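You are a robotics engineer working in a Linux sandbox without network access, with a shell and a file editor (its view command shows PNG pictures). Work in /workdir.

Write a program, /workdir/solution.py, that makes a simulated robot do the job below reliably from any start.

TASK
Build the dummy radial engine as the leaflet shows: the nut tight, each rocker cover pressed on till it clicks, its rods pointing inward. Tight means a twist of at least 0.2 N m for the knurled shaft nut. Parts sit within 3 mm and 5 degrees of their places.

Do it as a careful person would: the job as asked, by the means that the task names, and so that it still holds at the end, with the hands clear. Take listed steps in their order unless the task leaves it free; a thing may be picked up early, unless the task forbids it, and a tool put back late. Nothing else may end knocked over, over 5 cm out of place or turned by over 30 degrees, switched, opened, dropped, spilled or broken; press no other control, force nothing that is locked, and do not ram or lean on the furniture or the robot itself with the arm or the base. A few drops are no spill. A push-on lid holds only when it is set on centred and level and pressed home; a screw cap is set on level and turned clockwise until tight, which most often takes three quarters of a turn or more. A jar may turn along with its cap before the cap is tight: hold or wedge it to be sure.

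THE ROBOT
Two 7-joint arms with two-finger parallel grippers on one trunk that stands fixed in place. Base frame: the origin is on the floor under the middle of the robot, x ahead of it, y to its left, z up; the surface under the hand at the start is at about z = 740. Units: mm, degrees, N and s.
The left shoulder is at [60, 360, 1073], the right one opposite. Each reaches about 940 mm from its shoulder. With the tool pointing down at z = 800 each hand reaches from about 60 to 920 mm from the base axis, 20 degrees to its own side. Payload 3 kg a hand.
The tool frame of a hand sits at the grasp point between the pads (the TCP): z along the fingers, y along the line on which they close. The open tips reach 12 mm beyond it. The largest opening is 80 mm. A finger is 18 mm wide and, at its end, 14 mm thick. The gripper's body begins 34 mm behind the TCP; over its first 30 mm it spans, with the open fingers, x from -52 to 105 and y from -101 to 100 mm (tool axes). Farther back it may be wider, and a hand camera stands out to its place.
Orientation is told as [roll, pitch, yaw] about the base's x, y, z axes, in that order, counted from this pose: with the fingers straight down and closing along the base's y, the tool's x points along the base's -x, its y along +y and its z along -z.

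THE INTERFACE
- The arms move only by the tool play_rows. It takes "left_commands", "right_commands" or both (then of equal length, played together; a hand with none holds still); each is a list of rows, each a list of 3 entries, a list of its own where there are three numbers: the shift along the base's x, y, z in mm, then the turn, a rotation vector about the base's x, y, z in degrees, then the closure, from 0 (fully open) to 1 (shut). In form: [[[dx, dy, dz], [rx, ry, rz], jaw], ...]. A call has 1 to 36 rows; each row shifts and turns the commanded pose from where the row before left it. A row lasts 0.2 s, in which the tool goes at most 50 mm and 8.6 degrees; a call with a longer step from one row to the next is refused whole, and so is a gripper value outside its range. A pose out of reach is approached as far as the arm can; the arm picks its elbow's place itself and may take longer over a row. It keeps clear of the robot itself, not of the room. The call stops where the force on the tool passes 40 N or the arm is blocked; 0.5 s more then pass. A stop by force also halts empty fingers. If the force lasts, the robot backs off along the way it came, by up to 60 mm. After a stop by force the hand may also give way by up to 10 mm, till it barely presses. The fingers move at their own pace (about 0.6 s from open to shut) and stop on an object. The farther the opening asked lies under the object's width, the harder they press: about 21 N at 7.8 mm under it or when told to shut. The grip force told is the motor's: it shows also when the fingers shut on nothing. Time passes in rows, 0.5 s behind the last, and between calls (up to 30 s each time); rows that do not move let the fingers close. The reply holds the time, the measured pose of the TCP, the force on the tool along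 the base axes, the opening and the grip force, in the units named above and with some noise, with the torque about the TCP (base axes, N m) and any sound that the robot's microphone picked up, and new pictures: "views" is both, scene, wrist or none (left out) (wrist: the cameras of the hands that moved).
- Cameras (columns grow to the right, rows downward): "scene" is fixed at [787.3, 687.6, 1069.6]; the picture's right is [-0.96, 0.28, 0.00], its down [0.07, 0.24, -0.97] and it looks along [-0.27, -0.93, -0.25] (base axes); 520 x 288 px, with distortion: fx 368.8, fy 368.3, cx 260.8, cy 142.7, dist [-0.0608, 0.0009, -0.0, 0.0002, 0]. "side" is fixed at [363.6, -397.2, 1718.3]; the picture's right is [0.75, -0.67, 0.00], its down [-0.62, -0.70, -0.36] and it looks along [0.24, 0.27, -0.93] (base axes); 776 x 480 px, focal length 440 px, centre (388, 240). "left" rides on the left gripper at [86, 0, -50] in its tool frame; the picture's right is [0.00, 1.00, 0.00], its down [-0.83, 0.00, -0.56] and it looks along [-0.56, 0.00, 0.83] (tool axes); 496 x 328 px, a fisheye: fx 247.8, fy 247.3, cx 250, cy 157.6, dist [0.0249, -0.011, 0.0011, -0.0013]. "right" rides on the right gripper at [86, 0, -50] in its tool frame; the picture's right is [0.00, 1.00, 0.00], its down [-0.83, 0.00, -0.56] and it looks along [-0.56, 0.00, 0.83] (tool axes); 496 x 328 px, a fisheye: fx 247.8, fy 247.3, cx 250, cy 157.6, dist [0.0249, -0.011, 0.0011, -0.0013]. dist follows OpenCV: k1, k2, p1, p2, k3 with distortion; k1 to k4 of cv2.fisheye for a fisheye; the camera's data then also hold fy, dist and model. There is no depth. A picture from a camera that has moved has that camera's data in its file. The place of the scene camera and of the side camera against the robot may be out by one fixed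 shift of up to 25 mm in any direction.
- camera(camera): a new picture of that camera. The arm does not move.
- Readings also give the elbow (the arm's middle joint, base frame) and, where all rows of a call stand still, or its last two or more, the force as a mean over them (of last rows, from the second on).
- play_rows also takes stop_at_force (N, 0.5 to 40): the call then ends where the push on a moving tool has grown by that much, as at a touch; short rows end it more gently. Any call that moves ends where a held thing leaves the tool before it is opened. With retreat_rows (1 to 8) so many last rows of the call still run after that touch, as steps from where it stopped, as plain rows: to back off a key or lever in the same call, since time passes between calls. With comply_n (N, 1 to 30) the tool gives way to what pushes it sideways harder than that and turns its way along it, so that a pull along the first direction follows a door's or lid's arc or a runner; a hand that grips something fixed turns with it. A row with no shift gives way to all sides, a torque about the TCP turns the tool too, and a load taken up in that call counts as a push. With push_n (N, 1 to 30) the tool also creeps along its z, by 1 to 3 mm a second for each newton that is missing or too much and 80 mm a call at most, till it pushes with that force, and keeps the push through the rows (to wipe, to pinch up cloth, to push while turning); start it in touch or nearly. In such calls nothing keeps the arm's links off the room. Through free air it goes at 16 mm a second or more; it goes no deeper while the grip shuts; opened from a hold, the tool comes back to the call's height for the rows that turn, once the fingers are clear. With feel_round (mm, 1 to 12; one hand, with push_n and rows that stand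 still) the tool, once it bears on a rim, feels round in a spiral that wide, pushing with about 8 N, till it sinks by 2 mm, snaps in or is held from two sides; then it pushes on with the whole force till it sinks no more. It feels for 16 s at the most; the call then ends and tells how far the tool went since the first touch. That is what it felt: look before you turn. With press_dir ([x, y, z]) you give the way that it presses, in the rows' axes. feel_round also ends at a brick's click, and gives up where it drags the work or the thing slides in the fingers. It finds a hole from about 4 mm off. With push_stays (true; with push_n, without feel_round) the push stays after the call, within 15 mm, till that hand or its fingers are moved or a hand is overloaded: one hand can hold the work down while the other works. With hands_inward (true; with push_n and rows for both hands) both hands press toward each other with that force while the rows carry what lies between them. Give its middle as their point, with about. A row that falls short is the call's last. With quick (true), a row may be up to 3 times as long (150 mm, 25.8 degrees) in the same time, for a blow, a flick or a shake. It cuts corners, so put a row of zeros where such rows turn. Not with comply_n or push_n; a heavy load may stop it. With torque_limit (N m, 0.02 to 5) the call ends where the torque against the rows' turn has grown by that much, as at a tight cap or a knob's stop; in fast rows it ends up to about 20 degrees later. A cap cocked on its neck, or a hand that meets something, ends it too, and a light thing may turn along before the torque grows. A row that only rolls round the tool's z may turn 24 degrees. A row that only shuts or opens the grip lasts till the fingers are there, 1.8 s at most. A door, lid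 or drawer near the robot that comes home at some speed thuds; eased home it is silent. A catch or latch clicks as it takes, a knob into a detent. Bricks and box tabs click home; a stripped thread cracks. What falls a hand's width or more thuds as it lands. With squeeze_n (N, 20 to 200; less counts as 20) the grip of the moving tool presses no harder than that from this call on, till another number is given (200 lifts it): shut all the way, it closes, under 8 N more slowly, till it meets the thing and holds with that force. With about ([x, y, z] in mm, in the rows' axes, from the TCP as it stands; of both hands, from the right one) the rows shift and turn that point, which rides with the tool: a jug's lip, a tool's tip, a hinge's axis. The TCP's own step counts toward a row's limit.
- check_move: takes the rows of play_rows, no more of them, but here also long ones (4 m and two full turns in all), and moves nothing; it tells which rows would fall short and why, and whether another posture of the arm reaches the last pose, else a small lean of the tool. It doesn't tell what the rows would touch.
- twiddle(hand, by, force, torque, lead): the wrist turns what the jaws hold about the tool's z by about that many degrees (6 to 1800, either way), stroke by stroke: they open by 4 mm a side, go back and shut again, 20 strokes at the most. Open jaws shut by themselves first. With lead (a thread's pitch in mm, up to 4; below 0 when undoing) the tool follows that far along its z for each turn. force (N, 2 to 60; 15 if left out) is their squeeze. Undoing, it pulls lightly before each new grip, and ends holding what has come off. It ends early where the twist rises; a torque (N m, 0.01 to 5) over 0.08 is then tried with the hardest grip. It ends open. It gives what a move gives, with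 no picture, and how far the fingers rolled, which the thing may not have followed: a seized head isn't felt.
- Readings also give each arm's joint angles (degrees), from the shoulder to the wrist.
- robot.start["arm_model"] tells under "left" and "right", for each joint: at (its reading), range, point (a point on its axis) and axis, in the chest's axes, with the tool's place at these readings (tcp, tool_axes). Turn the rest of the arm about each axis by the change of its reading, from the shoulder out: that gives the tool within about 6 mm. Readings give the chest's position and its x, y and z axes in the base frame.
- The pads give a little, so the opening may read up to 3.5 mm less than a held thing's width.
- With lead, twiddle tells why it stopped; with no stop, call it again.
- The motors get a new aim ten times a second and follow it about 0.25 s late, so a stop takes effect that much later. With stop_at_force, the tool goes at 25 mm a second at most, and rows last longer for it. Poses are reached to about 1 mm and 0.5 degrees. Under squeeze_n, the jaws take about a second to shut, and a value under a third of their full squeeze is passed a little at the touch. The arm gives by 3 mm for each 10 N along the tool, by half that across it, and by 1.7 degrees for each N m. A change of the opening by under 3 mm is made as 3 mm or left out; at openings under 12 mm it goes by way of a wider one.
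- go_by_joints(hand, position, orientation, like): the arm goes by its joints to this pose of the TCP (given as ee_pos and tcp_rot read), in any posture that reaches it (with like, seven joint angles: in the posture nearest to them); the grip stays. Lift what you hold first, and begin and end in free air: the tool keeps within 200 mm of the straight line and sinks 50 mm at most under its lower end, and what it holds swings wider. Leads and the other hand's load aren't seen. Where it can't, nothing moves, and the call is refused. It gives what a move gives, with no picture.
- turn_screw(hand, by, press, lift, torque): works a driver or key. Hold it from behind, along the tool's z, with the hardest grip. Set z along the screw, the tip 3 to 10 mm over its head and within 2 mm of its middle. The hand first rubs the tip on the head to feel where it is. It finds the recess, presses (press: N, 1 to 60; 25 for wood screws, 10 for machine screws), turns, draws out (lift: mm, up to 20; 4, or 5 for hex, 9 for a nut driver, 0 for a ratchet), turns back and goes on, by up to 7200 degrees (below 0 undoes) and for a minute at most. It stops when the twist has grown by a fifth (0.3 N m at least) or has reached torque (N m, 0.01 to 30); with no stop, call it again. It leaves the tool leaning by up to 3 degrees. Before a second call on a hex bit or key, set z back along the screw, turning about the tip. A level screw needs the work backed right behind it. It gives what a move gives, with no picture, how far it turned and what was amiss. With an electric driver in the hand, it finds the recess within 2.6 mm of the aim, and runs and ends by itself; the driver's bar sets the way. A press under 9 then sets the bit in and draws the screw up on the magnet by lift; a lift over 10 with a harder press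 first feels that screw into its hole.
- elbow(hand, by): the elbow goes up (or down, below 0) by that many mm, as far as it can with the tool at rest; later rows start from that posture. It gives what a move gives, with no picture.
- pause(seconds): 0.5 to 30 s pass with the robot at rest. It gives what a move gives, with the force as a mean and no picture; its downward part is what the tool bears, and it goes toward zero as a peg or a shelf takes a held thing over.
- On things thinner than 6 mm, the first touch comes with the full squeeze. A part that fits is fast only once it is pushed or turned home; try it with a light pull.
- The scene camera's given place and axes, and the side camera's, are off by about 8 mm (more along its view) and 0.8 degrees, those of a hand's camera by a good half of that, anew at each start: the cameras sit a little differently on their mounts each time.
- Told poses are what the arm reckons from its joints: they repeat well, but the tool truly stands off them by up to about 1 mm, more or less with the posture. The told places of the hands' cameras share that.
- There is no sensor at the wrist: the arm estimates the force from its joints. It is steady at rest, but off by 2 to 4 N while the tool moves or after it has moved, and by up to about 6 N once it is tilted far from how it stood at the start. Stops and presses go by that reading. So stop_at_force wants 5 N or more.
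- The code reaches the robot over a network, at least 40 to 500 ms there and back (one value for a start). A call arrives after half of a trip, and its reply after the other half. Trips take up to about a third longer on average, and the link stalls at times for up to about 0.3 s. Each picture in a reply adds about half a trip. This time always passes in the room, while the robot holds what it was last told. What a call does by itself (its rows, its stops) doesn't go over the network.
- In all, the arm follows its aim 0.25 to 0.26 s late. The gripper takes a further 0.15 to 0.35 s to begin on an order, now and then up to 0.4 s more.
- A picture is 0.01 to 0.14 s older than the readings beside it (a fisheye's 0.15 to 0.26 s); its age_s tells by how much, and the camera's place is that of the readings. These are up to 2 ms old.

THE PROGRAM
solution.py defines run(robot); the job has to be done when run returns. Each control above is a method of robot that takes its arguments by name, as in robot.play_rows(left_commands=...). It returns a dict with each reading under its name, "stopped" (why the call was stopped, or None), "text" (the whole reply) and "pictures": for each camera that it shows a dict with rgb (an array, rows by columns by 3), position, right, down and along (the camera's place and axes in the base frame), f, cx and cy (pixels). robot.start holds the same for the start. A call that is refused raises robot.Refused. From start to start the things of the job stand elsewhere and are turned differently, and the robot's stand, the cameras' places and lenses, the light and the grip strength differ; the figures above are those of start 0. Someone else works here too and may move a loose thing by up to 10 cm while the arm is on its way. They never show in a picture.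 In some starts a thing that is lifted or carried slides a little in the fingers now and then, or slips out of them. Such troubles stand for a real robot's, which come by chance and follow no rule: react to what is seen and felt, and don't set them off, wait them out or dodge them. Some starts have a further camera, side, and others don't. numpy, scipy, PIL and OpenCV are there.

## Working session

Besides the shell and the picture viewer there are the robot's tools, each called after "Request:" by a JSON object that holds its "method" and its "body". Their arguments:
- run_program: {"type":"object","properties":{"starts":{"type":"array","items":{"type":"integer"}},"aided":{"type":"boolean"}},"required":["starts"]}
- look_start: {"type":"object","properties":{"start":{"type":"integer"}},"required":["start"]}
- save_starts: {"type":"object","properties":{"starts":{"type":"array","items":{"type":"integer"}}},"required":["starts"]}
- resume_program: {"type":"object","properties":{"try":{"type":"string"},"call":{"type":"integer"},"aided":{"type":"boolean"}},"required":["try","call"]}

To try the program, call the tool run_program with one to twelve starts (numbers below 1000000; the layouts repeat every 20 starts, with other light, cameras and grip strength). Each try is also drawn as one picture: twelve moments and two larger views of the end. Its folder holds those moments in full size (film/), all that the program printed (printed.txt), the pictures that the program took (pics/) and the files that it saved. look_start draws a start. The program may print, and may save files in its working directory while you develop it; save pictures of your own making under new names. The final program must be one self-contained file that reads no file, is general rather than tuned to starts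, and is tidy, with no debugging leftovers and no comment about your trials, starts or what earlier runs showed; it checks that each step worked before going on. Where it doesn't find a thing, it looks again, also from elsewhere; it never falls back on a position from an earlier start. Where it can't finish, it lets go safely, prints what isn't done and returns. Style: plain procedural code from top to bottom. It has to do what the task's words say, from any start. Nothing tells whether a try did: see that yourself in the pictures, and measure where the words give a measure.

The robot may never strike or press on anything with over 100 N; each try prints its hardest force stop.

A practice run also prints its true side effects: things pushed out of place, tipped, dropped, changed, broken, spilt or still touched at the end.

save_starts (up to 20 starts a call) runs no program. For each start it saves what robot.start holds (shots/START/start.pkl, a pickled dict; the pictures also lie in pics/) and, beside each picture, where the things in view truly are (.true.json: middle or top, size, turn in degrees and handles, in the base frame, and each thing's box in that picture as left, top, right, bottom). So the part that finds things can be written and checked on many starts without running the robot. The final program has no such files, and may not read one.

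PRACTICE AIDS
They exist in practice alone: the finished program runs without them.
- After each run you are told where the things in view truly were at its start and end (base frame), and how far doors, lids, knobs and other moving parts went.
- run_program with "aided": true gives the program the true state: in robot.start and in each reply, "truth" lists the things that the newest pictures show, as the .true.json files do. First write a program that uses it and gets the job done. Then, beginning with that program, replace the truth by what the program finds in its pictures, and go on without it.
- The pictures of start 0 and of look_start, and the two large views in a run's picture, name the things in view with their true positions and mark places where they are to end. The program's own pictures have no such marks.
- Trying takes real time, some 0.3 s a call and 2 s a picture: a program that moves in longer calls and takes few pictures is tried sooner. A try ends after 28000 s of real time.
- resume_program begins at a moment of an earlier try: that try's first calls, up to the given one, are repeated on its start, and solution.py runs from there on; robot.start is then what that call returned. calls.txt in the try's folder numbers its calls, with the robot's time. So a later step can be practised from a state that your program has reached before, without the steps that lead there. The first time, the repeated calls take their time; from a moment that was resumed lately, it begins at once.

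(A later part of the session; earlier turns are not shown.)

View /workdir/runs/023_start116/film.png

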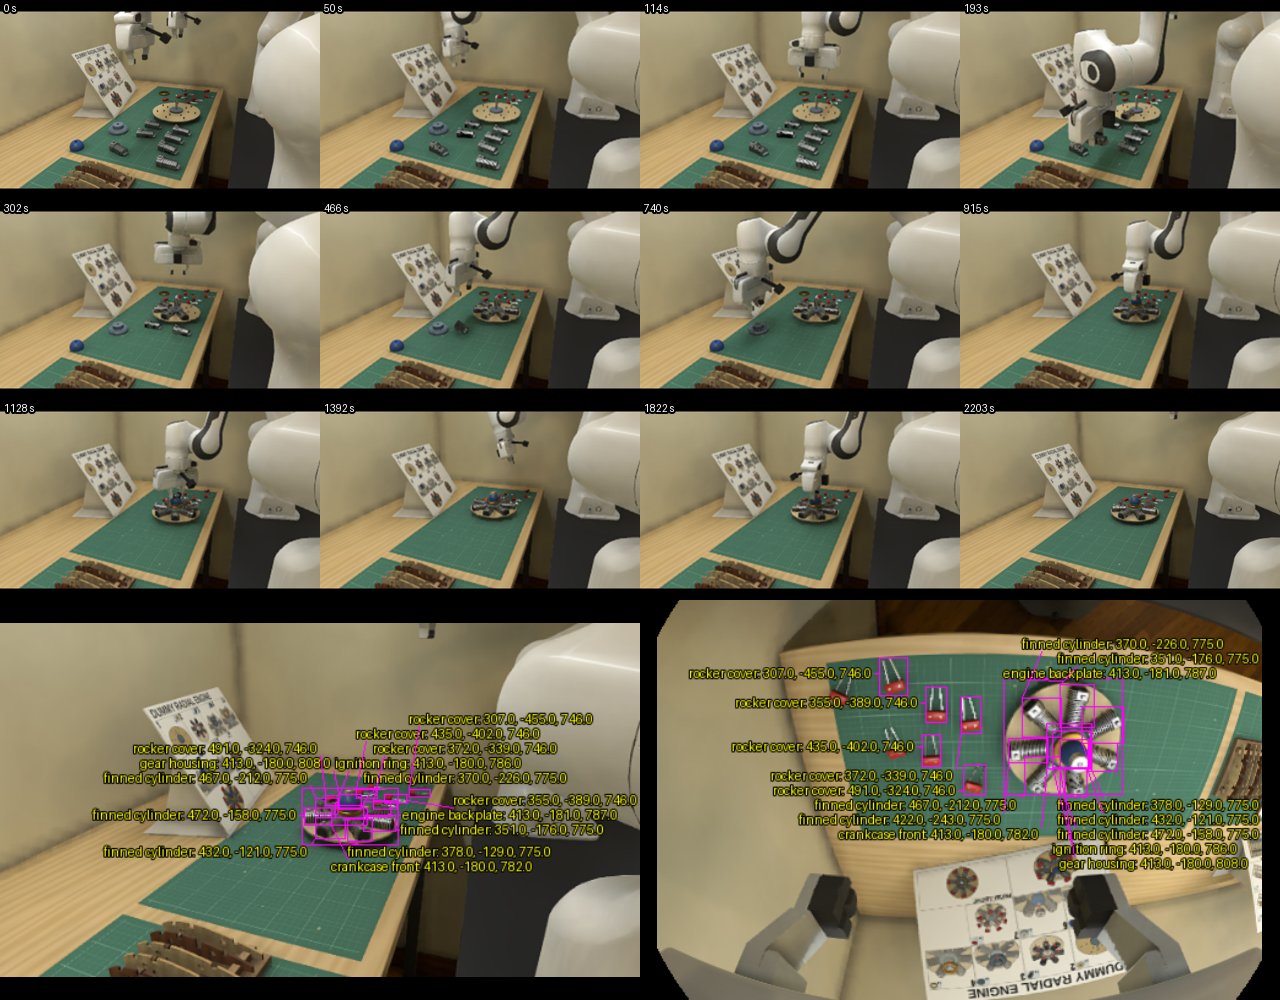

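```bash
cd /workdir; sed -n 522,680p runs/023_start116/log.txt | cut -c1-190
```

```text
PLAN shaft nut right hold 0 cost 0 w 26/40 tilt 0 from [ 459.54 -517.64  740.  ] 0 seat 1
#312 832.6 r3 [419.8, -179.5, 915.5] [0.0, -0.1, 154.3] op 58.0 0.1 F [-0.8, 0.2, 0.4] T -0.22  
#313 836.3 rJ [459.4, -500.6, 915.1] [0.2, 0.0, -0.1] op 58.0 0.1 F [1.2, -1.1, 2.0] T -0.23   [-15, -5, -4, 151, 0, 34, -19]
#314 838.4 r6 [459.2, -518.0, 829.7] [0.2, 0.0, 0.1] op 41.0 0.1 F [1.0, -1.0, 0.4] T -0.33 PIC 
   fit shaft nut q 0.81 [0.21 1.05 0.   0.   0.   0.  ] at [ 459.75 -516.59  740.  ] 0.0
#315 839.6 r1 [459.4, -517.0, 799.8] [0.2, 0.0, 0.1] op 41.0 0.1 F [0.1, 0.4, 1.9] T -0.2  
#316 842.9 r12 [460.1, -516.6, 753.6] [0.2, 0.0, 0.1] op 41.0 0.0 F [0.6, 0.1, 1.1] T -0.18  
#317 844.6 r2 [460.0, -516.6, 753.7] [0.2, 0.0, 0.1] op 25.6 42.0 F [0.4, 0.0, 1.2] T -0.15  
   carry 125.0
#318 847.6 r5 [459.9, -501.0, 864.4] [0.1, 0.0, 0.0] op 25.6 41.9 F [1.1, -1.6, -0.7] T -0.1  
#319 850.0 rJ [419.9, -178.9, 865.2] [0.0, 0.2, 34.2] op 25.6 42.3 F [0.9, -1.2, -0.1] T -0.18   [6, 0, 21, 156, 0, 24, -8]
#320 851.6 r4 [404.9, -179.5, 866.4] [0.0, 0.2, 34.1] op 25.6 41.7 F [0.6, 0.3, 0.6] T -0.18 PIC 
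   fit shaft nut q 0.86 [ 0.69 -0.17  0.3  -0.06 -0.76 -0.  ] at [ 405.52 -179.28  852.2 ] 34.1
   fit shaft nut q 0.88 [ 1.38 -0.22 -0.01 -0.28 -1.41 -0.  ] at [ 406.12 -178.94  851.89] 34.1
   fit engine q 0.68 [ 0.29  0.24 -0.51 -0.25  0.21 -0.06] at [ 405.32 -179.32  739.49] -26.0
#321 854.7 r2 [405.0, -179.5, 866.3] [0.1, 0.7, 34.1] op 25.6 41.7 F [0.3, -0.3, 0.7] T -0.18  
#322 857.3 r9 [405.1, -179.0, 841.2] [0.1, 0.7, 34.1] op 25.6 42.8 F [0.9, -0.1, -0.2] T -0.22  
ENTER shaft nut True height -0.0 err [-0.16  0.27  0.12]
#323 859.0 r2 [405.0, -179.0, 841.2] [0.1, 0.6, 34.2] op 40.3 0.1 F [0.2, -0.8, -0.1] T -0.22  
#324 860.9 r5 [405.0, -178.4, 886.3] [0.1, 0.6, 34.1] op 40.3 0.1 F [0.2, -0.4, 1.7] T -0.23 PIC 
   fit shaft nut q 0.84 [-0.25  0.21 -0.18 -0.07 -0.09 -0.  ] at [ 405.44 -179.08  826.82] 34.0
   fit shaft nut q 0.82 [-0.22  0.09 -8.09 -0.65 -0.62 -0.  ] at [ 405.54 -179.16  826.91] 34.0
   SEATED shaft nut [-0.25  0.21 -0.18 -0.07 -0.09 -0.  ]
MOUNTED 11
#325 862.9 r2 [419.5, -179.2, 915.6] [0.1, 0.7, 34.1] op 40.3 0.0 F [1.3, 1.4, 1.4] T -0.09  
#326 864.7 rJ [420.0, -179.2, 914.8] [-0.1, 0.2, 69.9] op 40.3 0.0 F [1.8, -0.8, 0.3] T -0.09   [26, -8, 0, 155, 0, 33, -43]
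#327 866.5 r5 [404.9, -179.3, 879.4] [-0.1, 0.2, 69.8] op 79.6 0.0 F [0.5, -1.6, 0.9] T -0.2 PIC 
   fit engine q 0.69 [-0.12 -0.2  -0.41 -0.33  0.04  0.03] at [ 405.12 -179.45  739.59] -26.0
#328 869.3 r1 [404.9, -179.4, 859.4] [-0.1, 0.2, 69.8] op 79.6 0.0 F [1.1, -1.0, 2.1] T -0.1  
#329 871.1 r1 [405.6, -178.8, 834.8] [-0.1, 0.1, 69.8] op 79.6 0.0 F [2.4, -1.2, -0.4] T -0.15  
#330 873.9 r7 [405.6, -178.9, 834.7] [0.0, 0.0, -179.7] op 43.6 0.1 F [1.8, 0.2, 1.4] T -0.15  
#331 877.4 r11 [403.8, -179.0, 834.0] [-0.1, 0.1, -15.1] op 25.9 42.1 F [-4.9, -1.2, 2.1] T -0.07  
#332 878.4 r1 [403.9, -178.9, 834.0] [-0.1, 0.1, -22.6] op 25.9 42.2 F [-5.3, -0.9, 0.9] T -0.19  
#333 879.5 r1 [404.0, -178.7, 834.0] [-0.2, 0.1, -30.1] op 25.9 41.9 F [-4.8, -0.8, 1.6] T -0.1  
#334 880.6 r1 [404.1, -178.6, 834.0] [-0.2, 0.1, -37.8] op 25.9 42.0 F [0.4, 1.0, 1.4] T -0.13  
#335 884.0 r11 [405.6, -178.6, 834.0] [0.0, 0.0, -179.6] op 44.3 0.0 F [0.0, -0.9, 0.8] T -0.18  
#336 887.5 r11 [403.7, -179.0, 833.3] [-0.1, 0.1, -15.1] op 25.6 42.1 F [-5.5, 0.4, 1.0] T -0.14  
#337 888.5 r1 [403.7, -178.9, 833.3] [-0.1, 0.1, -22.7] op 25.6 42.2 F [-6.0, -0.5, 0.5] T -0.15  
#338 889.6 r1 [403.8, -178.8, 833.3] [-0.1, 0.0, -30.3] op 25.6 42.2 F [-5.7, -0.1, 1.0] T -0.17  
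#339 890.7 r1 [403.9, -178.7, 833.3] [-0.1, 0.0, -37.6] op 25.6 42.2 F [-2.4, 1.1, 1.6] T -0.15  
#340 894.1 r11 [405.8, -179.2, 834.4] [-0.1, 0.0, -179.5] op 43.6 0.0 F [0.2, -0.3, -0.1] T -0.23  
#341 897.6 r11 [404.5, -179.2, 833.8] [-0.2, -0.1, -15.1] op 25.6 41.1 F [-2.3, -1.6, 1.0] T -0.16  
#342 898.6 r1 [404.6, -179.2, 833.8] [-0.2, 0.2, -22.5] op 25.6 40.9 F [-1.8, -2.1, 1.5] T -0.16  
#343 899.7 r1 [404.6, -179.2, 833.7] [-0.1, -0.1, -30.1] op 25.6 40.1 F [-1.8, -0.8, 0.9] T -0.2  
#344 900.7 r1 [404.6, -179.2, 833.7] [-0.3, 0.0, -37.7] op 25.6 40.6 F [-2.6, -2.0, 0.9] T -0.17  
#345 904.3 r11 [405.6, -178.3, 833.8] [0.2, -0.1, -179.7] op 43.6 0.0 F [2.0, -0.3, 1.2] T -0.21  
#346 907.8 r11 [403.9, -179.1, 833.5] [-0.2, 0.1, -15.2] op 25.9 41.9 F [-3.6, -2.4, 0.3] T -0.2  
#347 909.0 r1 [404.0, -179.0, 833.5] [-0.2, -0.1, -22.6] op 25.9 41.9 F [-3.0, -2.8, 0.5] T -0.19  
#348 910.1 r1 [404.1, -178.9, 833.5] [-0.1, 0.3, -30.2] op 25.9 41.9 F [-3.5, -0.1, 1.9] T -0.15  
#349 911.2 r1 [404.2, -178.9, 833.5] [-0.1, 0.3, -37.6] op 25.9 42.4 F [-2.0, 0.9, 0.5] T -0.18  
#350 915.1 r11 [405.7, -178.4, 834.4] [0.0, 0.1, -179.6] op 43.9 0.0 F [0.7, -1.4, 1.0] T -0.22  
#351 918.6 r11 [404.1, -179.1, 833.9] [-0.2, 0.1, -15.0] op 25.9 41.8 F [-3.6, -2.0, 2.0] T -0.13  
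#352 919.6 r1 [404.2, -179.0, 833.9] [-0.2, 0.1, -22.6] op 25.9 42.0 F [-0.8, -1.2, 1.6] T -0.17  
#353 920.8 r1 [404.2, -178.9, 833.8] [-0.2, 0.1, -30.1] op 25.9 42.3 F [-2.5, 1.8, -1.3] T -0.11  
#354 921.9 r1 [404.3, -178.8, 833.8] [-0.2, 0.1, -37.7] op 25.9 41.2 F [-2.5, 1.2, 0.8] T -0.2  
#355 925.3 r11 [405.5, -178.5, 833.8] [0.0, -0.1, -179.6] op 44.3 0.1 F [1.3, 1.4, 1.0] T -0.19  
#356 928.9 r11 [404.1, -179.1, 833.4] [-0.1, 0.0, -15.3] op 25.9 42.2 F [-1.9, -2.1, -0.8] T -0.29  
#357 929.9 r1 [404.2, -179.0, 833.4] [0.0, -0.1, -22.6] op 25.9 41.8 F [-0.7, -1.2, 0.4] T -0.15  
#358 930.9 r1 [404.2, -179.0, 833.4] [0.1, -0.1, -30.2] op 25.9 41.5 F [-0.8, -1.6, 1.8] T -0.21  
#359 932.1 r1 [404.3, -178.9, 833.4] [0.1, -0.1, -37.7] op 25.9 41.8 F [-0.5, -1.3, 0.2] T -0.19  
#360 935.6 r11 [405.5, -178.7, 834.8] [-0.1, 0.0, -179.5] op 43.9 0.1 F [-0.3, -0.2, 0.0] T -0.18  
#361 939.1 r11 [404.3, -179.3, 834.4] [0.0, 0.0, -15.1] op 25.6 42.5 F [-0.8, -2.6, 0.1] T -0.2  
#362 940.1 r1 [404.3, -179.2, 834.4] [0.0, 0.0, -22.8] op 25.6 41.5 F [-1.2, -2.4, 0.4] T -0.26  
#363 941.2 r1 [404.3, -179.1, 834.3] [-0.1, 0.0, -30.2] op 25.6 41.9 F [-0.4, -1.4, 0.2] T -0.19  
#364 942.3 r1 [404.4, -179.1, 834.3] [-0.1, 0.0, -37.9] op 25.6 41.7 F [-1.5, -2.6, 0.6] T -0.08  
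#365 945.6 r11 [405.1, -178.7, 834.1] [-0.1, 0.0, -179.8] op 43.6 0.0 F [0.5, -1.1, 0.3] T -0.11  
#366 949.0 r11 [404.4, -179.3, 833.4] [-0.1, 0.0, -15.3] op 25.9 42.0 F [-1.7, -1.9, 0.3] T -0.2  
#367 950.1 r1 [404.4, -179.2, 833.4] [-0.2, 0.0, -22.5] op 25.9 42.3 F [-1.2, 0.0, -0.6] T -0.15  
#368 951.2 r1 [404.5, -179.2, 833.4] [-0.2, 0.1, -30.1] op 25.9 42.1 F [-3.7, -0.5, 0.8] T -0.12  
#369 952.2 r1 [404.5, -179.1, 833.3] [-0.1, 0.1, -37.5] op 25.9 41.7 F [-3.1, -1.4, 1.1] T -0.2  
#370 955.6 r11 [405.2, -178.7, 834.2] [0.0, -0.2, -179.7] op 43.9 0.0 F [0.1, 0.0, 0.9] T -0.19  
#371 959.1 r11 [404.2, -179.4, 833.8] [0.0, 0.0, -15.2] op 25.9 41.7 F [0.6, -2.0, 0.4] T -0.08  
#372 960.2 r1 [404.3, -179.3, 833.8] [0.0, 0.1, -22.6] op 25.9 41.5 F [-0.2, -1.4, 0.3] T -0.06  
#373 961.3 r1 [404.3, -179.2, 833.8] [0.0, 0.1, -30.1] op 25.9 41.7 F [-0.6, 0.5, -0.8] T -0.18  
#374 962.3 r1 [404.4, -179.1, 833.8] [0.0, 0.1, -37.7] op 25.9 42.0 F [-0.2, -1.5, 1.9] T -0.09  
#375 965.8 r11 [405.6, -178.9, 834.3] [0.0, -0.1, -179.6] op 43.9 0.0 F [0.3, -0.3, -0.8] T -0.17  
#376 969.3 r11 [404.3, -179.3, 833.5] [0.0, 0.0, -15.1] op 25.6 41.9 F [-0.9, -2.0, 1.3] T -0.11  
#377 970.4 r1 [404.3, -179.3, 833.4] [0.0, 0.0, -22.7] op 25.6 42.4 F [-1.1, -2.0, 1.2] T -0.02  
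#378 971.6 r1 [404.4, -179.2, 833.4] [0.0, 0.0, -30.0] op 25.6 41.7 F [-0.5, -1.1, 0.0] T -0.05  
#379 972.6 r1 [404.4, -179.1, 833.4] [0.0, 0.0, -37.4] op 25.6 42.4 F [0.6, -0.6, 2.3] T 0.17  
#380 976.1 r11 [405.7, -178.5, 833.9] [0.1, -0.1, -179.6] op 43.6 0.0 F [2.5, -2.4, 0.5] T -0.15  
#381 979.6 r11 [405.5, -179.0, 834.5] [-0.1, 0.0, -15.1] op 25.6 42.1 F [1.5, -1.4, 0.3] T -0.32  
#382 980.8 r1 [405.2, -178.9, 834.5] [-0.1, 0.0, -21.6] op 25.6 41.4 F [1.4, -2.9, -0.4] T 0.39  
#383 981.9 r1 [405.2, -178.8, 834.5] [-0.1, -0.1, -29.3] op 25.9 41.7 F [2.3, -0.1, 0.4] T 0.21  
#384 982.9 r1 [405.4, -178.9, 834.5] [-0.1, -0.1, -37.2] op 25.9 41.8 F [2.0, 0.2, 1.4] T 0.13  
#385 986.5 r11 [405.5, -178.6, 834.2] [0.0, -0.1, -179.9] op 43.9 0.1 F [1.1, -0.4, 1.8] T -0.22  
#386 989.9 r11 [405.6, -179.0, 834.5] [-0.1, 0.0, -15.2] op 25.6 41.9 F [0.9, -0.7, 0.3] T -0.29  
#387 991.1 r1 [405.1, -178.9, 834.5] [-0.1, 0.0, -21.7] op 25.6 41.7 F [0.9, -2.1, 0.4] T 0.19  
#388 992.3 r1 [405.2, -178.9, 834.5] [-0.1, 0.0, -29.4] op 25.9 42.2 F [1.3, -1.7, 0.9] T 0.11  
#389 993.4 r1 [405.3, -178.9, 834.5] [-0.1, -0.1, -37.1] op 25.9 41.9 F [1.7, -0.8, -0.9] T 0.07  
#390 996.9 r11 [405.5, -178.5, 834.2] [-0.1, 0.0, -179.4] op 43.9 0.1 F [-0.5, -0.4, -0.4] T -0.14  
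#391 1000.3 r11 [405.4, -179.0, 834.3] [-0.1, 0.0, -15.1] op 25.6 42.3 F [1.8, 0.0, 1.4] T -0.01  
#392 1001.4 r1 [405.2, -179.0, 834.3] [-0.1, 0.0, -21.9] op 25.6 42.0 F [-0.1, -1.0, 1.7] T 0.12  
#393 1002.4 r1 [405.2, -179.0, 834.3] [-0.1, 0.0, -29.4] op 25.9 42.1 F [1.5, -0.4, 0.1] T 0.12  
#394 1003.5 r1 [405.4, -179.1, 834.3] [-0.1, 0.0, -37.0] op 25.9 42.3 F [0.4, -0.5, 2.6] T 0.01  
#395 1006.7 r11 [405.5, -178.5, 834.2] [0.0, 0.0, -179.4] op 43.9 0.0 F [0.5, -1.6, -0.2] T -0.18  
#396 1010.3 r11 [405.5, -179.1, 834.3] [-0.1, 0.0, -15.0] op 25.6 40.7 F [0.6, -0.4, 0.9] T -0.2  
#397 1011.4 r1 [405.3, -179.1, 834.2] [-0.1, 0.0, -22.0] op 25.6 40.0 F [0.1, -2.1, 2.7] T 0.01  
#398 1012.5 r1 [405.3, -179.1, 834.3] [-0.1, -0.1, -29.4] op 25.6 41.7 F [0.6, -0.7, 0.5] T 0.18  
#399 1013.6 r1 [405.4, -179.2, 834.3] [-0.1, -0.1, -37.3] op 25.9 42.6 F [0.9, -1.0, 0.3] T 0.04  
#400 1017.0 r11 [405.4, -178.6, 834.3] [0.0, 0.0, -179.6] op 43.9 0.1 F [2.5, 0.7, 0.7] T -0.14  
#401 1020.6 r11 [405.6, -179.0, 834.5] [-0.1, -0.1, -15.1] op 25.9 41.7 F [-0.1, -1.7, 1.0] T -0.18  
#402 1021.7 r1 [405.6, -179.1, 834.5] [-0.1, -0.2, -22.1] op 25.6 41.8 F [2.0, -2.8, 1.4] T -0.04  
#403 1022.7 r1 [405.4, -179.1, 834.5] [-0.1, -0.2, -29.1] op 25.6 41.5 F [2.3, -2.2, 0.4] T 0.24  
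#404 1023.8 r1 [405.5, -179.3, 834.5] [-0.1, -0.2, -37.2] op 25.9 42.2 F [2.3, -0.9, -0.2] T 0.03  
#405 1027.2 r11 [405.6, -178.8, 834.3] [0.2, 0.1, -179.7] op 43.9 0.1 F [0.2, -0.4, 2.8] T -0.13  
#406 1030.7 r11 [405.9, -178.5, 834.5] [0.0, -0.1, -14.9] op 25.9 41.3 F [0.6, -0.6, 1.8] T -0.14  
#407 1031.8 r1 [405.5, -178.5, 834.5] [0.0, -0.1, -22.7] op 25.6 41.9 F [1.1, 2.6, 1.2] T -0.23  
#408 1033.0 r1 [405.4, -178.3, 834.5] [0.0, -0.2, -29.0] op 25.6 42.5 F [0.2, 1.8, 1.1] T 0.21  
#409 1034.0 r1 [405.6, -178.5, 834.5] [0.0, -0.2, -37.2] op 25.9 42.5 F [5.4, 1.3, 0.4] T 0.1  
#410 1037.2 r11 [404.9, -178.8, 834.1] [-0.1, 0.1, -179.6] op 43.9 0.0 F [-0.4, 0.0, 0.4] T -0.13  
#411 1040.7 r11 [405.7, -178.6, 834.2] [0.0, -0.1, -14.9] op 25.9 41.7 F [1.4, 0.0, 0.4] T 0.02  
#412 1041.8 r1 [405.5, -178.5, 834.2] [0.0, -0.2, -22.5] op 25.6 41.9 F [1.5, -0.4, 2.7] T -0.18  
#413 1042.8 r1 [405.4, -178.4, 834.2] [-0.1, -0.2, -29.2] op 25.6 41.7 F [0.9, -0.2, 1.5] T 0.03  
#414 1043.9 r1 [406.0, -178.8, 834.2] [-0.1, -0.2, -37.0] op 25.9 41.5 F [3.9, 0.2, 0.9] T 0.19  
#415 1047.3 r11 [405.4, -178.9, 833.7] [0.0, -0.1, -179.8] op 43.9 0.1 F [1.8, -0.6, 0.3] T -0.18  
#416 1050.7 r11 [405.7, -178.7, 833.7] [-0.1, -0.1, -14.7] op 25.9 42.1 F [2.4, -1.3, 2.4] T 0.02  
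#417 1051.8 r1 [405.4, -178.6, 833.7] [-0.1, -0.1, -22.2] op 25.9 41.7 F [1.7, -1.9, 0.2] T -0.07  
#418 1052.9 r1 [405.4, -178.5, 833.7] [-0.1, -0.2, -29.7] op 25.6 42.0 F [0.5, -1.1, 0.8] T -0.06  
#419 1054.2 r1 [405.9, -178.8, 833.7] [0.0, -0.2, -36.8] op 25.6 42.1 F [1.3, -0.2, 0.3] T 0.27  
#420 1056.0 r2 [405.9, -179.1, 833.9] [-0.1, -0.2, -37.7] op 79.9 0.1 F [0.5, -2.0, -0.2] T -0.17  
#421 1057.9 r5 [405.6, -178.6, 879.4] [-0.1, -0.2, -37.7] op 79.9 0.0 F [2.6, -1.1, -0.4] T -0.16 PIC 
MOUNTED 11
SAY Looking again: the nut has not run down tight
#422 1059.7 r3 [420.2, -178.6, 915.2] [-0.1, -0.2, -37.7] op 79.9 0.1 F [1.1, -1.4, 0.2] T -0.19  
#423 1062.2 rJ [299.2, -349.7, 1140.5] [-0.1, -0.2, -0.1] op 79.9 0.0 F [-0.4, -1.3, 0.3] T 0.01   [2, -62, 0, 156, 0, 85, 2]
#424 1065.4 lJ [372.9, 96.3, 954.2] [-0.1, 20.1, -0.1] op 79.6 0.0 F [0.7, 1.2, -1.7] T 0.09   [32, -5, 4, 141, 14, 61, 27]
#425 1067.1 l4 [373.4, 96.8, 954.2] [-0.2, 20.1, -0.1] op 79.6 0.0 F [1.2, 1.8, -2.2] T 0.14 PIC 
#426 1069.3 lJ [588.7, 97.0, 968.6] [0.2, 8.3, -0.1] op 79.6 0.0 F [-0.7, 0.5, 0.8] T 0.13   [26, 18, -1, 109, 4, 61, 23]
#427 1070.9 l4 [588.2, 96.6, 968.8] [0.2, 8.1, -0.1] op 79.6 0.1 F [-0.4, -0.1, 0.8] T 0.1 PIC 
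#428 1073.0 lJ [588.1, -82.8, 968.7] [0.1, 8.1, 0.0] op 79.6 0.1 F [1.2, 1.9, -1.0] T -0.1   [38, 34, 1, 83, 5, 69, 37]
#429 1074.7 l4 [587.9, -82.8, 968.7] [0.0, 8.1, 0.0] op 79.6 0.1 F [0.2, 1.5, -1.1] T -0.07 PIC 
#430 1077.2 lJ [373.4, -83.1, 954.0] [-0.1, 19.7, -0.1] op 79.6 0.1 F [1.7, 0.3, -0.8] T -0.1   [49, 14, 1, 117, 17, 63, 41]
#431 1078.9 l4 [373.7, -83.2, 954.0] [-0.1, 19.8, -0.1] op 79.6 0.1 F [1.8, 0.1, -1.2] T -0.09 PIC 
#432 1082.7 lJ [299.5, 540.1, 1139.5] [-0.1, -0.1, 0.0] op 79.6 0.1 F [0.3, 1.1, -0.8] T -0.03   [-38, -48, 1, 150, 1, 78, -38]
#433 1085.2 rJ [373.6, -463.5, 953.6] [0.0, 20.0, 0.2] op 79.9 0.0 F [1.8, 1.2, 1.3] T -0.2   [-16, -16, 0, 153, -6, 63, -12]
#434 1086.9 r4 [373.4, -463.4, 953.7] [-0.1, 19.9, 0.2] op 79.9 0.1 F [1.8, 1.1, 1.3] T -0.18 PIC 
#435 1089.3 rJ [588.5, -463.1, 968.2] [0.1, 8.3, 0.1] op 79.9 0.1 F [1.1, -1.1, 0.0] T -0.28   [-12, 10, 2, 120, -2, 58, -10]
#436 1091.0 r4 [588.2, -463.3, 968.4] [0.1, 8.3, 0.1] op 79.9 0.0 F [1.0, -0.8, -0.1] T -0.25 PIC 
#437 1093.7 rJ [588.2, -304.2, 968.1] [0.1, 8.2, 0.1] op 79.9 0.0 F [1.2, -0.7, -0.4] T -0.17   [5, 9, 1, 122, 1, 58, 5]
#438 1096.1 r4 [588.1, -303.3, 968.5] [0.1, 8.2, 0.1] op 79.9 0.1 F [1.3, -1.1, -0.6] T -0.17 PIC 
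#439 1098.6 rJ [373.4, -303.3, 953.7] [-0.1, 19.7, 0.0] op 79.9 0.0 F [1.9, -1.2, 0.1] T -0.23   [7, -18, 2, 154, 4, 63, 6]
#440 1100.2 r4 [373.8, -303.2, 953.8] [-0.1, 19.7, 0.0] op 79.9 0.1 F [2.0, -1.2, 0.1] T -0.23 PIC 
ENGINE [ 405.2  -179.01] -94 0.6655253355676688
PARTS [('roc', 324, -450, 14, 0.98), ('roc', 508, -330, -20, 0.97), ('roc', 390, -336, 8, 0.96), ('roc', 374, -390, -3, 0.95), ('roc', 335, -545, -31, 0.94), ('roc', 437, -459, 14, 0.9), ('r
#441 1112.2 rJ [420.4, -178.8, 914.7] [-0.2, 0.0, 70.3] op 79.9 0.1 F [1.3, -0.2, 1.4] T -0.15   [25, -8, 2, 155, 0, 33, -44]
#442 1114.1 r5 [405.1, -178.9, 879.6] [-0.2, -0.1, 70.1] op 79.9 0.1 F [0.8, -1.9, 1.7] T -0.13 PIC 
   fit engine q 0.72 [-0.64  1.1  -0.47 -0.12 -0.09 -0.05] at [ 406.34 -178.44  739.53] -94.1
#443 1116.6 r1 [406.6, -178.1, 859.1] [-0.2, -0.1, 70.1] op 79.9 0.0 F [2.3, -0.7, 1.2] T -0.09  
#444 1118.5 r1 [406.5, -178.2, 834.3] [-0.2, -0.1, 70.1] op 79.9 0.2 F [2.4, 0.0, 0.6] T -0.19  
#445 1121.6 r7 [406.6, -178.2, 834.2] [0.0, 0.2, -179.6] op 43.9 0.1 F [0.2, -0.3, 1.2] T -0.12  
#446 1125.1 r11 [407.0, -177.7, 834.2] [0.0, -0.2, -14.6] op 25.9 42.1 F [1.2, 0.9, 1.9] T 0.18  
#447 1126.2 r1 [406.2, -177.4, 834.1] [0.0, -0.3, -22.1] op 25.9 41.9 F [0.0, 2.0, 0.0] T 0.13  
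#448 1127.3 r1 [407.2, -177.8, 834.3] [0.0, -0.3, -29.9] op 25.6 42.0 F [1.4, 1.7, -0.1] T -0.1  
#449 1128.4 r1 [406.8, -177.7, 834.3] [-0.1, 0.2, -37.3] op 25.6 42.1 F [1.0, 0.0, 0.4] T 0.15  
#450 1132.0 r11 [406.9, -178.5, 833.8] [-0.1, -0.3, -179.6] op 44.3 0.1 F [1.2, 0.2, 1.4] T -0.23  
#451 1135.6 r11 [406.8, -179.4, 834.7] [-0.2, -0.1, -15.5] op 25.6 41.6 F [2.6, -4.1, 0.3] T -0.09  
#452 1136.7 r1 [406.2, -179.5, 834.7] [-0.2, -0.1, -22.1] op 25.6 42.0 F [1.4, -5.7, 0.9] T 0.09  
#453 1137.8 r1 [406.0, -179.8, 834.6] [-0.4, 0.0, -29.5] op 25.9 42.2 F [0.1, -5.4, 1.8] T 0.25  
```

```bash
cd /workdir; sed -n 393,530p runs/023_start104/log.txt | cut -c1-150
```

```text
PLAN shaft nut right hold 0 cost 0 w 26/40 tilt 0 from [ 658.67 -416.68  740.  ] 0 seat 1
#251 563.1 l3 [475.0, -88.8, 914.5] [-0.2, -0.1, -72.6] op 57.8 0.0 F [1.5, -2.7, -1.1] T 0.03  
#252 566.3 lJ [299.6, 540.2, 1139.9] [-0.1, 0.1, 0.0] op 57.8 0.0 F [2.1, -0.4, -0.4] T 0.08   [-38, -48, 1, 150, 0, 78, -38]
#253 569.6 rJ [659.6, -403.9, 915.0] [-0.1, 0.0, -0.1] op 80.0 0.1 F [-1.9, 0.5, -0.1] T 0.08   [-2, 20, -2, 116, 1, 44, -5]
#254 571.4 r6 [658.5, -416.6, 829.2] [-0.1, 0.0, 0.0] op 40.8 0.0 F [0.7, -0.2, 0.1] T 0.05 PIC 
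   fit shaft nut q 0.81 [0.16 1.22 0.   0.   0.   0.  ] at [ 658.83 -415.46  740.  ] 0.0
#255 572.4 r1 [659.5, -415.4, 800.7] [-0.1, 0.0, -0.1] op 40.8 0.0 F [-0.1, -1.6, -0.8] T -0.03  
#256 575.4 r12 [658.9, -415.4, 753.4] [-0.1, 0.1, 0.0] op 40.8 0.2 F [-0.3, -0.6, -0.2] T 0.11  
#257 576.9 r2 [658.7, -415.5, 753.8] [-0.1, 0.1, 0.0] op 26.2 24.5 F [0.1, -1.3, 1.4] T 0.0  
   carry 125.0
#258 579.6 r5 [658.9, -404.2, 864.2] [-0.1, 0.1, -0.1] op 26.2 24.9 F [-0.7, 1.6, -0.3] T 0.02  
#259 581.7 rJ [475.3, -89.4, 865.3] [-0.1, 0.2, -12.2] op 26.2 25.3 F [-0.7, -0.9, -0.5] T 0.05   [38, 12, -5, 138, 2, 30, 44]
#260 583.2 r4 [475.5, -89.6, 866.1] [0.0, 0.0, -12.5] op 26.2 24.9 F [-0.3, 0.0, 0.2] T 0.1 PIC 
   fit shaft nut q 0.83 [ 0.   -0.06  0.77 -0.02 -0.75  0.  ] at [475.49 -89.66 852.37] -12.5
   fit shaft nut q 0.82 [ 0.32 -0.11  0.66 -0.17 -1.18 -0.  ] at [475.79 -89.77 852.26] -12.5
   fit engine q 0.71 [ 0.64  0.44  0.06 -0.16 -0.11 -0.07] at [476.06 -90.37 740.06] -72.6
#261 585.9 r2 [476.9, -90.3, 866.8] [0.1, 0.7, -12.5] op 26.2 24.7 F [-1.7, -1.3, -2.9] T 0.05  
#262 588.3 r9 [476.7, -90.3, 841.2] [0.1, 0.7, -12.5] op 26.2 24.9 F [-1.4, -2.3, 3.2] T 0.11  
ENTER shaft nut True height 0.5 err [ 0.27 -0.18  0.1 ]
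#263 589.6 r2 [476.6, -90.2, 840.1] [0.1, 0.7, -12.5] op 40.2 0.1 F [-1.0, 0.2, -0.8] T 0.1  
#264 591.2 r5 [476.4, -90.4, 884.9] [0.1, 0.7, -12.5] op 40.2 0.1 F [0.9, 0.3, -3.8] T -0.01 PIC 
   fit shaft nut q 0.85 [ 0.69  0.15  0.48 -0.08 -0.34 -0.  ] at [476.96 -90.14 827.48] -12.6
   fit shaft nut q 0.84 [ 1.02  0.03 -7.52 -0.55 -1.6   0.  ] at [477.25 -90.33 827.48] -12.6
   SEATED shaft nut [ 0.69  0.15  0.48 -0.08 -0.34 -0.  ]
MOUNTED 11
#265 592.9 r2 [476.8, -90.4, 915.0] [0.1, 0.6, -12.5] op 40.2 0.0 F [-0.5, -0.7, -0.5] T 0.0  
#266 595.6 rJ [299.5, -349.8, 1140.3] [0.2, -0.2, -0.1] op 40.2 0.0 F [1.5, -0.4, -0.3] T -0.01   [2, -62, 0, 156, 0, 85, 2]
#267 598.9 lJ [476.4, -90.6, 914.7] [0.0, 0.1, -90.2] op 57.8 0.0 F [1.8, -1.1, -1.1] T 0.06   [45, 22, 3, 113, -2, 45, -42]
#268 600.5 l5 [476.3, -90.2, 878.9] [0.0, 0.0, -90.1] op 79.8 0.1 F [-0.1, -1.0, 0.5] T 0.23 PIC 
   fit engine q 0.73 [-0.98 -0.49  0.03  0.04  0.21  0.05] at [475.3  -89.58 740.03] -72.6
#269 603.1 l1 [475.1, -90.0, 860.2] [0.0, 0.0, -90.1] op 79.8 0.1 F [1.9, 0.2, 0.6] T 0.06  
#270 604.8 l1 [475.2, -90.1, 834.5] [0.0, 0.0, -90.1] op 79.8 0.0 F [1.2, -1.0, 0.5] T 0.19  
#271 607.3 l7 [474.7, -90.5, 834.8] [-0.2, 0.0, 20.2] op 43.8 0.1 F [1.1, -1.1, -1.3] T -0.1  
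#272 610.5 l11 [476.2, -89.8, 833.7] [-0.1, 0.2, -175.4] op 26.4 24.8 F [4.6, -1.2, 0.2] T 0.1  
#273 611.4 l1 [476.2, -89.8, 833.7] [-0.1, 0.1, 177.1] op 26.4 24.5 F [4.8, 0.0, 0.7] T 0.06  
#274 612.2 l1 [476.2, -89.9, 833.6] [-0.1, 0.2, 169.8] op 26.4 24.9 F [4.6, -0.3, 0.9] T -0.06  
#275 613.1 l1 [476.1, -89.9, 833.6] [-0.1, 0.1, 162.4] op 26.4 25.1 F [5.8, -0.3, -1.8] T 0.05  
#276 616.7 l11 [475.5, -89.7, 834.0] [0.0, 0.1, 20.5] op 44.4 0.0 F [1.6, -2.1, 0.0] T 0.02  
#277 620.0 l11 [476.3, -90.0, 834.0] [0.0, 0.2, -175.3] op 25.8 24.6 F [4.8, -0.2, -0.6] T 0.01  
#278 620.8 l1 [476.2, -90.1, 833.9] [0.0, 0.2, 177.0] op 25.8 24.8 F [6.1, -2.0, 0.0] T 0.18  
#279 621.7 l1 [476.2, -90.1, 833.9] [0.0, 0.1, 169.7] op 25.8 25.3 F [5.8, -1.3, -0.3] T 0.11  
#280 622.5 l1 [476.2, -90.1, 833.9] [-0.1, 0.1, 162.1] op 25.8 25.3 F [3.2, 0.8, -0.6] T -0.06  
#281 626.2 l11 [476.1, -89.7, 834.5] [-0.1, -0.2, 20.6] op 43.8 0.1 F [1.6, -1.6, -0.5] T -0.03  
#282 629.5 l11 [475.9, -90.0, 833.9] [-0.2, 0.0, -175.1] op 26.0 25.1 F [6.5, 0.1, -1.2] T 0.16  
#283 630.3 l1 [475.8, -90.0, 833.9] [0.0, 0.1, 177.5] op 26.0 25.2 F [2.5, -0.1, -1.3] T -0.1  
#284 632.0 l1 [475.8, -90.0, 833.9] [-0.1, 0.1, 169.9] op 26.0 25.5 F [1.5, -1.7, -0.2] T 0.03  
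#285 633.6 l1 [475.8, -90.0, 833.9] [-0.1, 0.1, 162.3] op 26.0 24.7 F [1.6, -2.3, 0.1] T 0.19  
#286 637.6 l11 [475.8, -89.5, 834.1] [-0.1, 0.0, 20.0] op 44.0 0.1 F [1.9, 0.1, -0.4] T 0.18  
#287 641.6 l11 [475.5, -90.0, 833.7] [-0.2, 0.1, -174.8] op 26.4 25.4 F [2.4, -2.7, -1.0] T 0.1  
#288 643.3 l1 [475.5, -90.0, 833.7] [-0.2, 0.1, 177.6] op 26.4 24.9 F [3.3, 0.1, -2.7] T 0.06  
#289 644.1 l1 [475.5, -89.9, 833.6] [-0.2, 0.1, 170.1] op 26.4 25.1 F [1.7, -1.4, -3.2] T -0.01  
#290 645.0 l1 [475.5, -89.9, 833.6] [-0.2, 0.0, 162.5] op 26.4 25.3 F [1.0, -0.8, -3.4] T 0.15  
#291 649.0 l11 [475.3, -89.5, 834.2] [-0.2, 0.0, 20.0] op 44.4 0.1 F [0.3, -1.6, 0.6] T 0.2  
#292 652.4 l11 [476.1, -89.9, 833.7] [0.1, 0.1, -174.9] op 26.2 24.8 F [1.9, -2.2, -0.7] T 0.09  
#293 654.0 l1 [476.0, -89.9, 833.7] [0.1, 0.1, 177.6] op 26.2 25.3 F [5.4, -0.6, 0.2] T 0.07  
#294 655.7 l1 [476.0, -89.9, 833.7] [0.1, 0.1, 170.1] op 26.2 24.7 F [2.4, -2.1, -3.0] T 0.13  
#295 656.5 l1 [476.0, -89.9, 833.7] [0.1, 0.1, 162.7] op 26.2 25.0 F [3.6, -1.6, -1.8] T 0.14  
#296 659.8 l11 [475.6, -89.4, 836.2] [-0.2, -0.2, 20.4] op 44.2 0.1 F [2.3, -0.6, 0.1] T -0.02  
#297 663.1 l11 [475.9, -89.9, 835.7] [0.0, 0.0, -175.3] op 25.8 24.6 F [2.8, -2.3, -1.5] T 0.15  
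#298 664.7 l1 [475.9, -90.0, 835.7] [0.0, 0.0, 177.6] op 25.6 24.8 F [1.7, -1.0, 0.9] T -0.01  
#299 666.3 l1 [475.9, -90.0, 835.7] [0.0, 0.0, 170.0] op 25.8 24.4 F [2.3, 1.1, 2.8] T 0.19  
#300 667.2 l1 [475.9, -90.0, 835.6] [0.0, 0.1, 162.4] op 25.8 25.2 F [-0.2, 0.6, 2.2] T 0.15  
#301 670.6 l11 [475.0, -89.9, 834.5] [-0.1, -0.1, 20.3] op 43.8 0.1 F [1.8, -0.4, 0.1] T -0.1  
#302 673.8 l11 [475.9, -90.1, 833.9] [0.0, 0.1, -175.1] op 26.0 25.4 F [1.7, 0.6, 1.1] T 0.15  
#303 674.7 l1 [475.9, -90.1, 833.9] [0.0, 0.1, 177.6] op 26.0 25.3 F [2.4, 1.1, -1.2] T 0.03  
#304 675.5 l1 [475.8, -90.1, 833.9] [0.0, 0.1, 170.0] op 26.0 25.3 F [2.0, -0.1, 1.3] T 0.0  
#305 676.4 l1 [475.8, -90.2, 833.9] [0.1, 0.1, 162.4] op 26.0 25.3 F [1.0, -0.3, 0.2] T -0.09  
#306 679.6 l11 [475.0, -89.3, 834.1] [-0.2, 0.2, 20.3] op 44.0 0.1 F [1.9, -2.1, -1.1] T 0.01  
#307 682.9 l11 [475.9, -90.0, 833.7] [0.0, 0.2, -175.5] op 26.4 25.3 F [6.9, 0.6, -0.5] T 0.05  
#308 684.5 l1 [476.0, -90.0, 833.7] [-0.1, 0.2, 177.3] op 26.4 25.2 F [2.4, -1.7, 1.0] T 0.0  
#309 686.2 l1 [475.9, -90.0, 833.7] [0.0, 0.2, 170.0] op 26.4 25.0 F [3.7, -3.4, -3.3] T 0.16  
#310 687.0 l1 [475.5, -90.0, 833.7] [0.0, 0.2, 162.5] op 26.4 25.0 F [2.7, -2.8, -2.5] T 0.11  
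#311 690.8 l11 [475.1, -89.5, 834.2] [-0.1, -0.2, 19.8] op 44.4 0.0 F [3.1, -0.9, 1.9] T 0.09  
#312 694.9 l11 [475.1, -90.2, 833.7] [0.1, 0.1, -174.9] op 26.4 24.7 F [2.5, -2.3, -2.6] T 0.04  
#313 695.7 l1 [475.1, -90.2, 833.7] [0.1, 0.1, 177.7] op 26.4 24.7 F [1.8, -0.1, -3.4] T 0.01  
#314 696.6 l1 [475.1, -90.1, 833.7] [0.1, 0.1, 169.9] op 26.4 24.8 F [3.2, -1.1, -3.0] T 0.15  
#315 697.5 l1 [475.1, -90.1, 833.7] [0.1, 0.1, 162.4] op 26.4 24.8 F [1.3, 0.5, -4.8] T 0.18  
#316 701.3 l11 [475.6, -90.1, 834.2] [0.0, 0.1, 20.0] op 44.2 0.0 F [1.7, 0.0, 1.3] T 0.18  
#317 704.5 l11 [475.0, -90.2, 833.6] [-0.1, 0.1, -175.0] op 25.6 24.9 F [-2.7, 0.1, -1.0] T 0.07  
#318 705.4 l1 [475.0, -90.2, 833.6] [-0.1, 0.1, 177.6] op 25.6 25.4 F [-2.4, -1.1, 1.7] T 0.21  
#319 706.2 l1 [475.0, -90.1, 833.6] [-0.2, 0.1, 170.5] op 25.6 25.0 F [0.3, -3.3, 1.0] T 0.42  
#320 707.1 l1 [475.4, -90.1, 833.6] [-0.2, 0.1, 163.0] op 25.6 25.0 F [-0.2, -1.3, 0.6] T 0.39  
#321 710.3 l11 [475.8, -89.3, 834.4] [0.0, -0.1, 20.4] op 43.6 0.0 F [2.5, -0.4, -0.1] T -0.01  
#322 713.6 l11 [475.3, -89.4, 834.5] [-0.1, 0.1, -174.8] op 25.6 25.0 F [1.0, -2.6, -2.3] T 0.42  
#323 714.5 l1 [475.8, -89.4, 834.5] [-0.1, 0.1, 177.9] op 26.2 24.6 F [2.1, -2.2, 0.0] T 0.31  
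#324 715.4 l1 [475.5, -89.5, 834.5] [-0.1, 0.2, 170.2] op 26.4 25.5 F [1.0, -1.7, -0.5] T 0.07  
#325 716.2 l1 [475.6, -89.6, 834.5] [-0.1, 0.2, 162.6] op 25.8 25.1 F [-0.1, -0.4, 0.1] T 0.23  
#326 719.5 l11 [475.3, -89.4, 834.6] [-0.2, 0.2, 20.1] op 43.8 0.1 F [3.9, -1.4, -1.0] T 0.1  
#327 722.7 l11 [475.1, -88.6, 834.2] [-0.1, -0.2, -175.5] op 25.6 24.8 F [-0.7, 1.2, 1.2] T 0.1  
#328 723.6 l1 [475.8, -88.7, 834.2] [-0.1, -0.2, 177.9] op 25.8 24.8 F [1.3, 1.7, -1.0] T 0.36  
#329 724.4 l1 [476.5, -88.8, 834.5] [0.1, 0.1, 170.3] op 26.4 25.0 F [0.8, 2.4, 0.4] T 0.32  
#330 725.3 l1 [475.6, -88.6, 834.2] [0.0, 0.0, 162.5] op 26.2 24.5 F [0.6, 3.4, 0.6] T 0.25  
#331 728.6 l11 [475.4, -89.3, 834.8] [-0.2, -0.2, 20.7] op 44.2 0.1 F [0.0, -0.3, 0.5] T 0.11  
#332 732.1 l11 [475.3, -88.7, 834.2] [-0.1, -0.1, -174.9] op 26.0 25.5 F [2.1, 3.8, 0.7] T 0.21  
#333 733.0 l1 [475.8, -88.6, 834.1] [-0.2, -0.1, 177.5] op 25.6 24.6 F [-0.4, 3.5, 4.0] T 0.23  
#334 733.9 l1 [476.0, -88.6, 834.0] [-0.1, 0.1, 170.3] op 26.0 25.3 F [1.6, 3.7, 0.2] T 0.21  
#335 734.7 l1 [476.1, -88.6, 834.1] [-0.3, 0.1, 162.5] op 26.4 25.1 F [3.7, 3.7, -0.4] T 0.12  
#336 736.5 l2 [475.8, -89.7, 834.9] [0.0, 0.2, 162.5] op 80.0 0.1 F [1.8, 0.4, -0.8] T -0.01  
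#337 738.2 l5 [475.5, -89.6, 879.3] [0.0, 0.2, 162.5] op 80.0 0.0 F [2.9, -0.9, 0.1] T 0.04 PIC 
MOUNTED 11
   fit engine q 0.45 [-1.45  0.48 -0.45  0.04 -0.01 -8.82] at [475.32 -88.06 739.55] -81.4
SAY Looking again: the engine is not where it was
#338 740.4 l3 [475.7, -89.4, 915.0] [0.0, 0.2, 162.5] op 80.0 0.0 F [1.8, -0.8, -0.2] T 0.15  
#339 745.0 lJ [424.4, 197.1, 953.3] [-0.1, 19.9, 0.1] op 80.0 0.1 F [4.2, -0.4, 0.9] T -0.1   [14, -5, 7, 141, 9, 63, 16]
#340 746.4 l4 [424.3, 197.0, 953.2] [-0.1, 19.9, 0.0] op 80.0 0.0 F [4.2, -0.4, 1.3] T -0.11 PIC 
#341 748.5 lJ [638.3, 197.3, 968.2] [-0.1, 7.9, 0.0] op 80.0 0.0 F [0.7, -0.2, 1.4] T -0.11   [14, 19, 1, 107, 2, 62, 14]
#342 750.0 l4 [638.3, 197.4, 968.2] [-0.1, 7.9, 0.0] op 80.0 0.1 F [0.6, -0.2, 1.6] T -0.09 PIC 
#343 751.5 lJ [638.2, 16.9, 968.6] [0.1, 8.0, 0.1] op 80.0 0.1 F [2.8, -0.2, -0.8] T -0.06   [29, 31, 0, 88, 4, 68, 28]
#344 753.0 l4 [638.2, 17.2, 968.7] [-0.1, 7.9, 0.1] op 80.0 0.1 F [0.8, -0.9, -0.8] T 0.0 PIC 
#345 755.1 lJ [423.5, 17.6, 952.8] [0.2, 20.0, 0.2] op 80.0 0.1 F [1.7, -1.9, 0.4] T 0.03   [36, 9, 3, 124, 13, 64, 32]
#346 756.5 l4 [424.0, 17.7, 953.2] [0.2, 20.0, 0.2] op 80.0 0.0 F [2.6, -1.6, 1.3] T 0.06 PIC 
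#347 759.8 lJ [299.7, 540.3, 1139.8] [0.1, 0.1, 0.1] op 80.0 0.1 F [1.6, -2.0, -0.4] T 0.02   [-38, -48, 1, 150, 0, 78, -37]
#348 762.2 rJ [423.9, -362.5, 953.9] [-0.1, 20.0, 0.0] op 40.2 0.0 F [-1.1, -1.1, -0.2] T -0.04   [1, -10, -2, 146, 0, 64, 0]
#349 764.2 r4 [424.0, -362.6, 953.7] [-0.1, 20.0, 0.0] op 80.0 0.0 F [-1.0, -1.1, -0.2] T -0.05 PIC 
#350 766.3 rJ [639.0, -362.9, 968.2] [-0.1, 8.1, 0.1] op 80.0 0.1 F [-2.0, -0.7, -2.0] T -0.06   [1, 16, -2, 112, 0, 61, -1]
#351 767.7 r4 [638.6, -362.8, 968.3] [-0.1, 8.0, 0.1] op 80.0 0.1 F [-1.9, -0.7, -2.0] T -0.05 PIC 
#352 770.0 rJ [638.5, -203.8, 968.5] [-0.1, 8.0, 0.1] op 80.0 0.1 F [-2.7, -1.6, -1.1] T -0.14   [14, 19, 0, 107, 2, 62, 13]
#353 772.2 r4 [637.9, -202.9, 968.4] [-0.1, 8.0, 0.1] op 80.0 0.0 F [-2.2, -1.3, -0.6] T -0.1 PIC 
#354 774.4 rJ [423.5, -202.6, 953.1] [-0.2, 19.8, -0.2] op 80.0 0.1 F [0.4, -0.3, -1.0] T -0.02   [17, -6, 4, 141, 8, 63, 16]
#355 775.8 r4 [423.9, -202.6, 953.3] [-0.2, 19.9, -0.2] op 80.0 0.2 F [0.4, -0.3, -0.8] T -0.02 PIC 
ENGINE [476.53 -89.14] 170 0.7001072852282589
PARTS [('roc', 608, -381, 14, 0.99), ('roc', 539, -235, -4, 0.98), ('roc', 430, -242, -6, 0.98), ('roc', 423, -303, -20, 0.97), ('roc', 520, -290, -7,
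#356 795.8 rJ [299.6, -350.2, 1140.2] [0.1, 0.0, 0.1] op 80.0 0.1 F [-0.3, -0.3, -1.3] T 0.06   [2, -61, 0, 156, 0, 85, 2]
#357 799.1 lJ [476.5, -89.5, 915.0] [0.1, 0.1, -89.9] op 80.0 0.1 F [2.1, 0.5, 0.8] T -0.1   [46, 22, 2, 113, -1, 45, -42]
#358 800.8 l5 [476.6, -88.7, 879.1] [0.1, 0.0, -89.9] op 80.0 0.0 F [2.7, 0.8, -2.4] T 0.1 PIC 
   fit engine q 0.71 [ 1.38 -0.42 -0.13 -0.01 -0.    0.02] at [475.24 -88.49 739.87] 170.1
#359 803.2 l1 [475.9, -87.8, 859.5] [0.1, 0.0, -89.9] op 80.0 0.0 F [1.1, -0.8, 0.4] T 0.04  
#360 804.9 l1 [475.4, -88.3, 834.7] [0.1, 0.0, -89.9] op 80.0 0.0 F [2.1, -2.4, 0.5] T 0.08  
#361 807.6 l7 [475.6, -87.5, 833.9] [0.0, 0.0, 20.7] op 44.0 0.0 F [3.7, -1.3, -0.5] T 0.06  
#362 810.8 l11 [475.1, -88.7, 834.6] [0.0, 0.2, -175.1] op 26.4 24.7 F [1.0, -0.7, -0.7] T 0.06  
#363 811.7 l1 [475.1, -88.7, 834.6] [0.0, 0.2, 177.5] op 26.0 25.3 F [1.9, 0.5, 1.2] T 0.19  
#364 812.5 l1 [475.3, -88.7, 834.7] [0.0, 0.3, 170.5] op 25.6 25.6 F [1.3, -0.3, 0.2] T 0.34  
#365 813.4 l1 [475.4, -88.7, 834.7] [0.0, 0.3, 162.8] op 26.0 25.3 F [2.8, 0.0, 0.6] T 0.28  
#366 816.8 l11 [475.3, -88.0, 834.6] [-0.1, 0.1, 20.1] op 44.0 0.0 F [1.8, -0.7, 0.0] T 0.1  
#367 820.0 l11 [475.9, -88.6, 834.7] [-0.1, 0.1, -174.7] op 26.2 24.7 F [2.0, -2.7, -0.2] T 0.09  
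#368 820.9 l1 [475.6, -88.7, 834.8] [0.1, 0.2, 177.7] op 26.4 24.9 F [1.7, -2.6, 0.3] T 0.15  
#369 821.8 l1 [474.8, -88.9, 834.9] [-0.1, 0.1, 169.9] op 25.8 23.8 F [0.5, -3.1, 0.3] T 0.14  
#370 822.6 l1 [476.1, -89.4, 834.9] [0.0, 0.1, 163.1] op 25.6 23.1 F [3.8, -5.0, -1.4] T 0.56  
```

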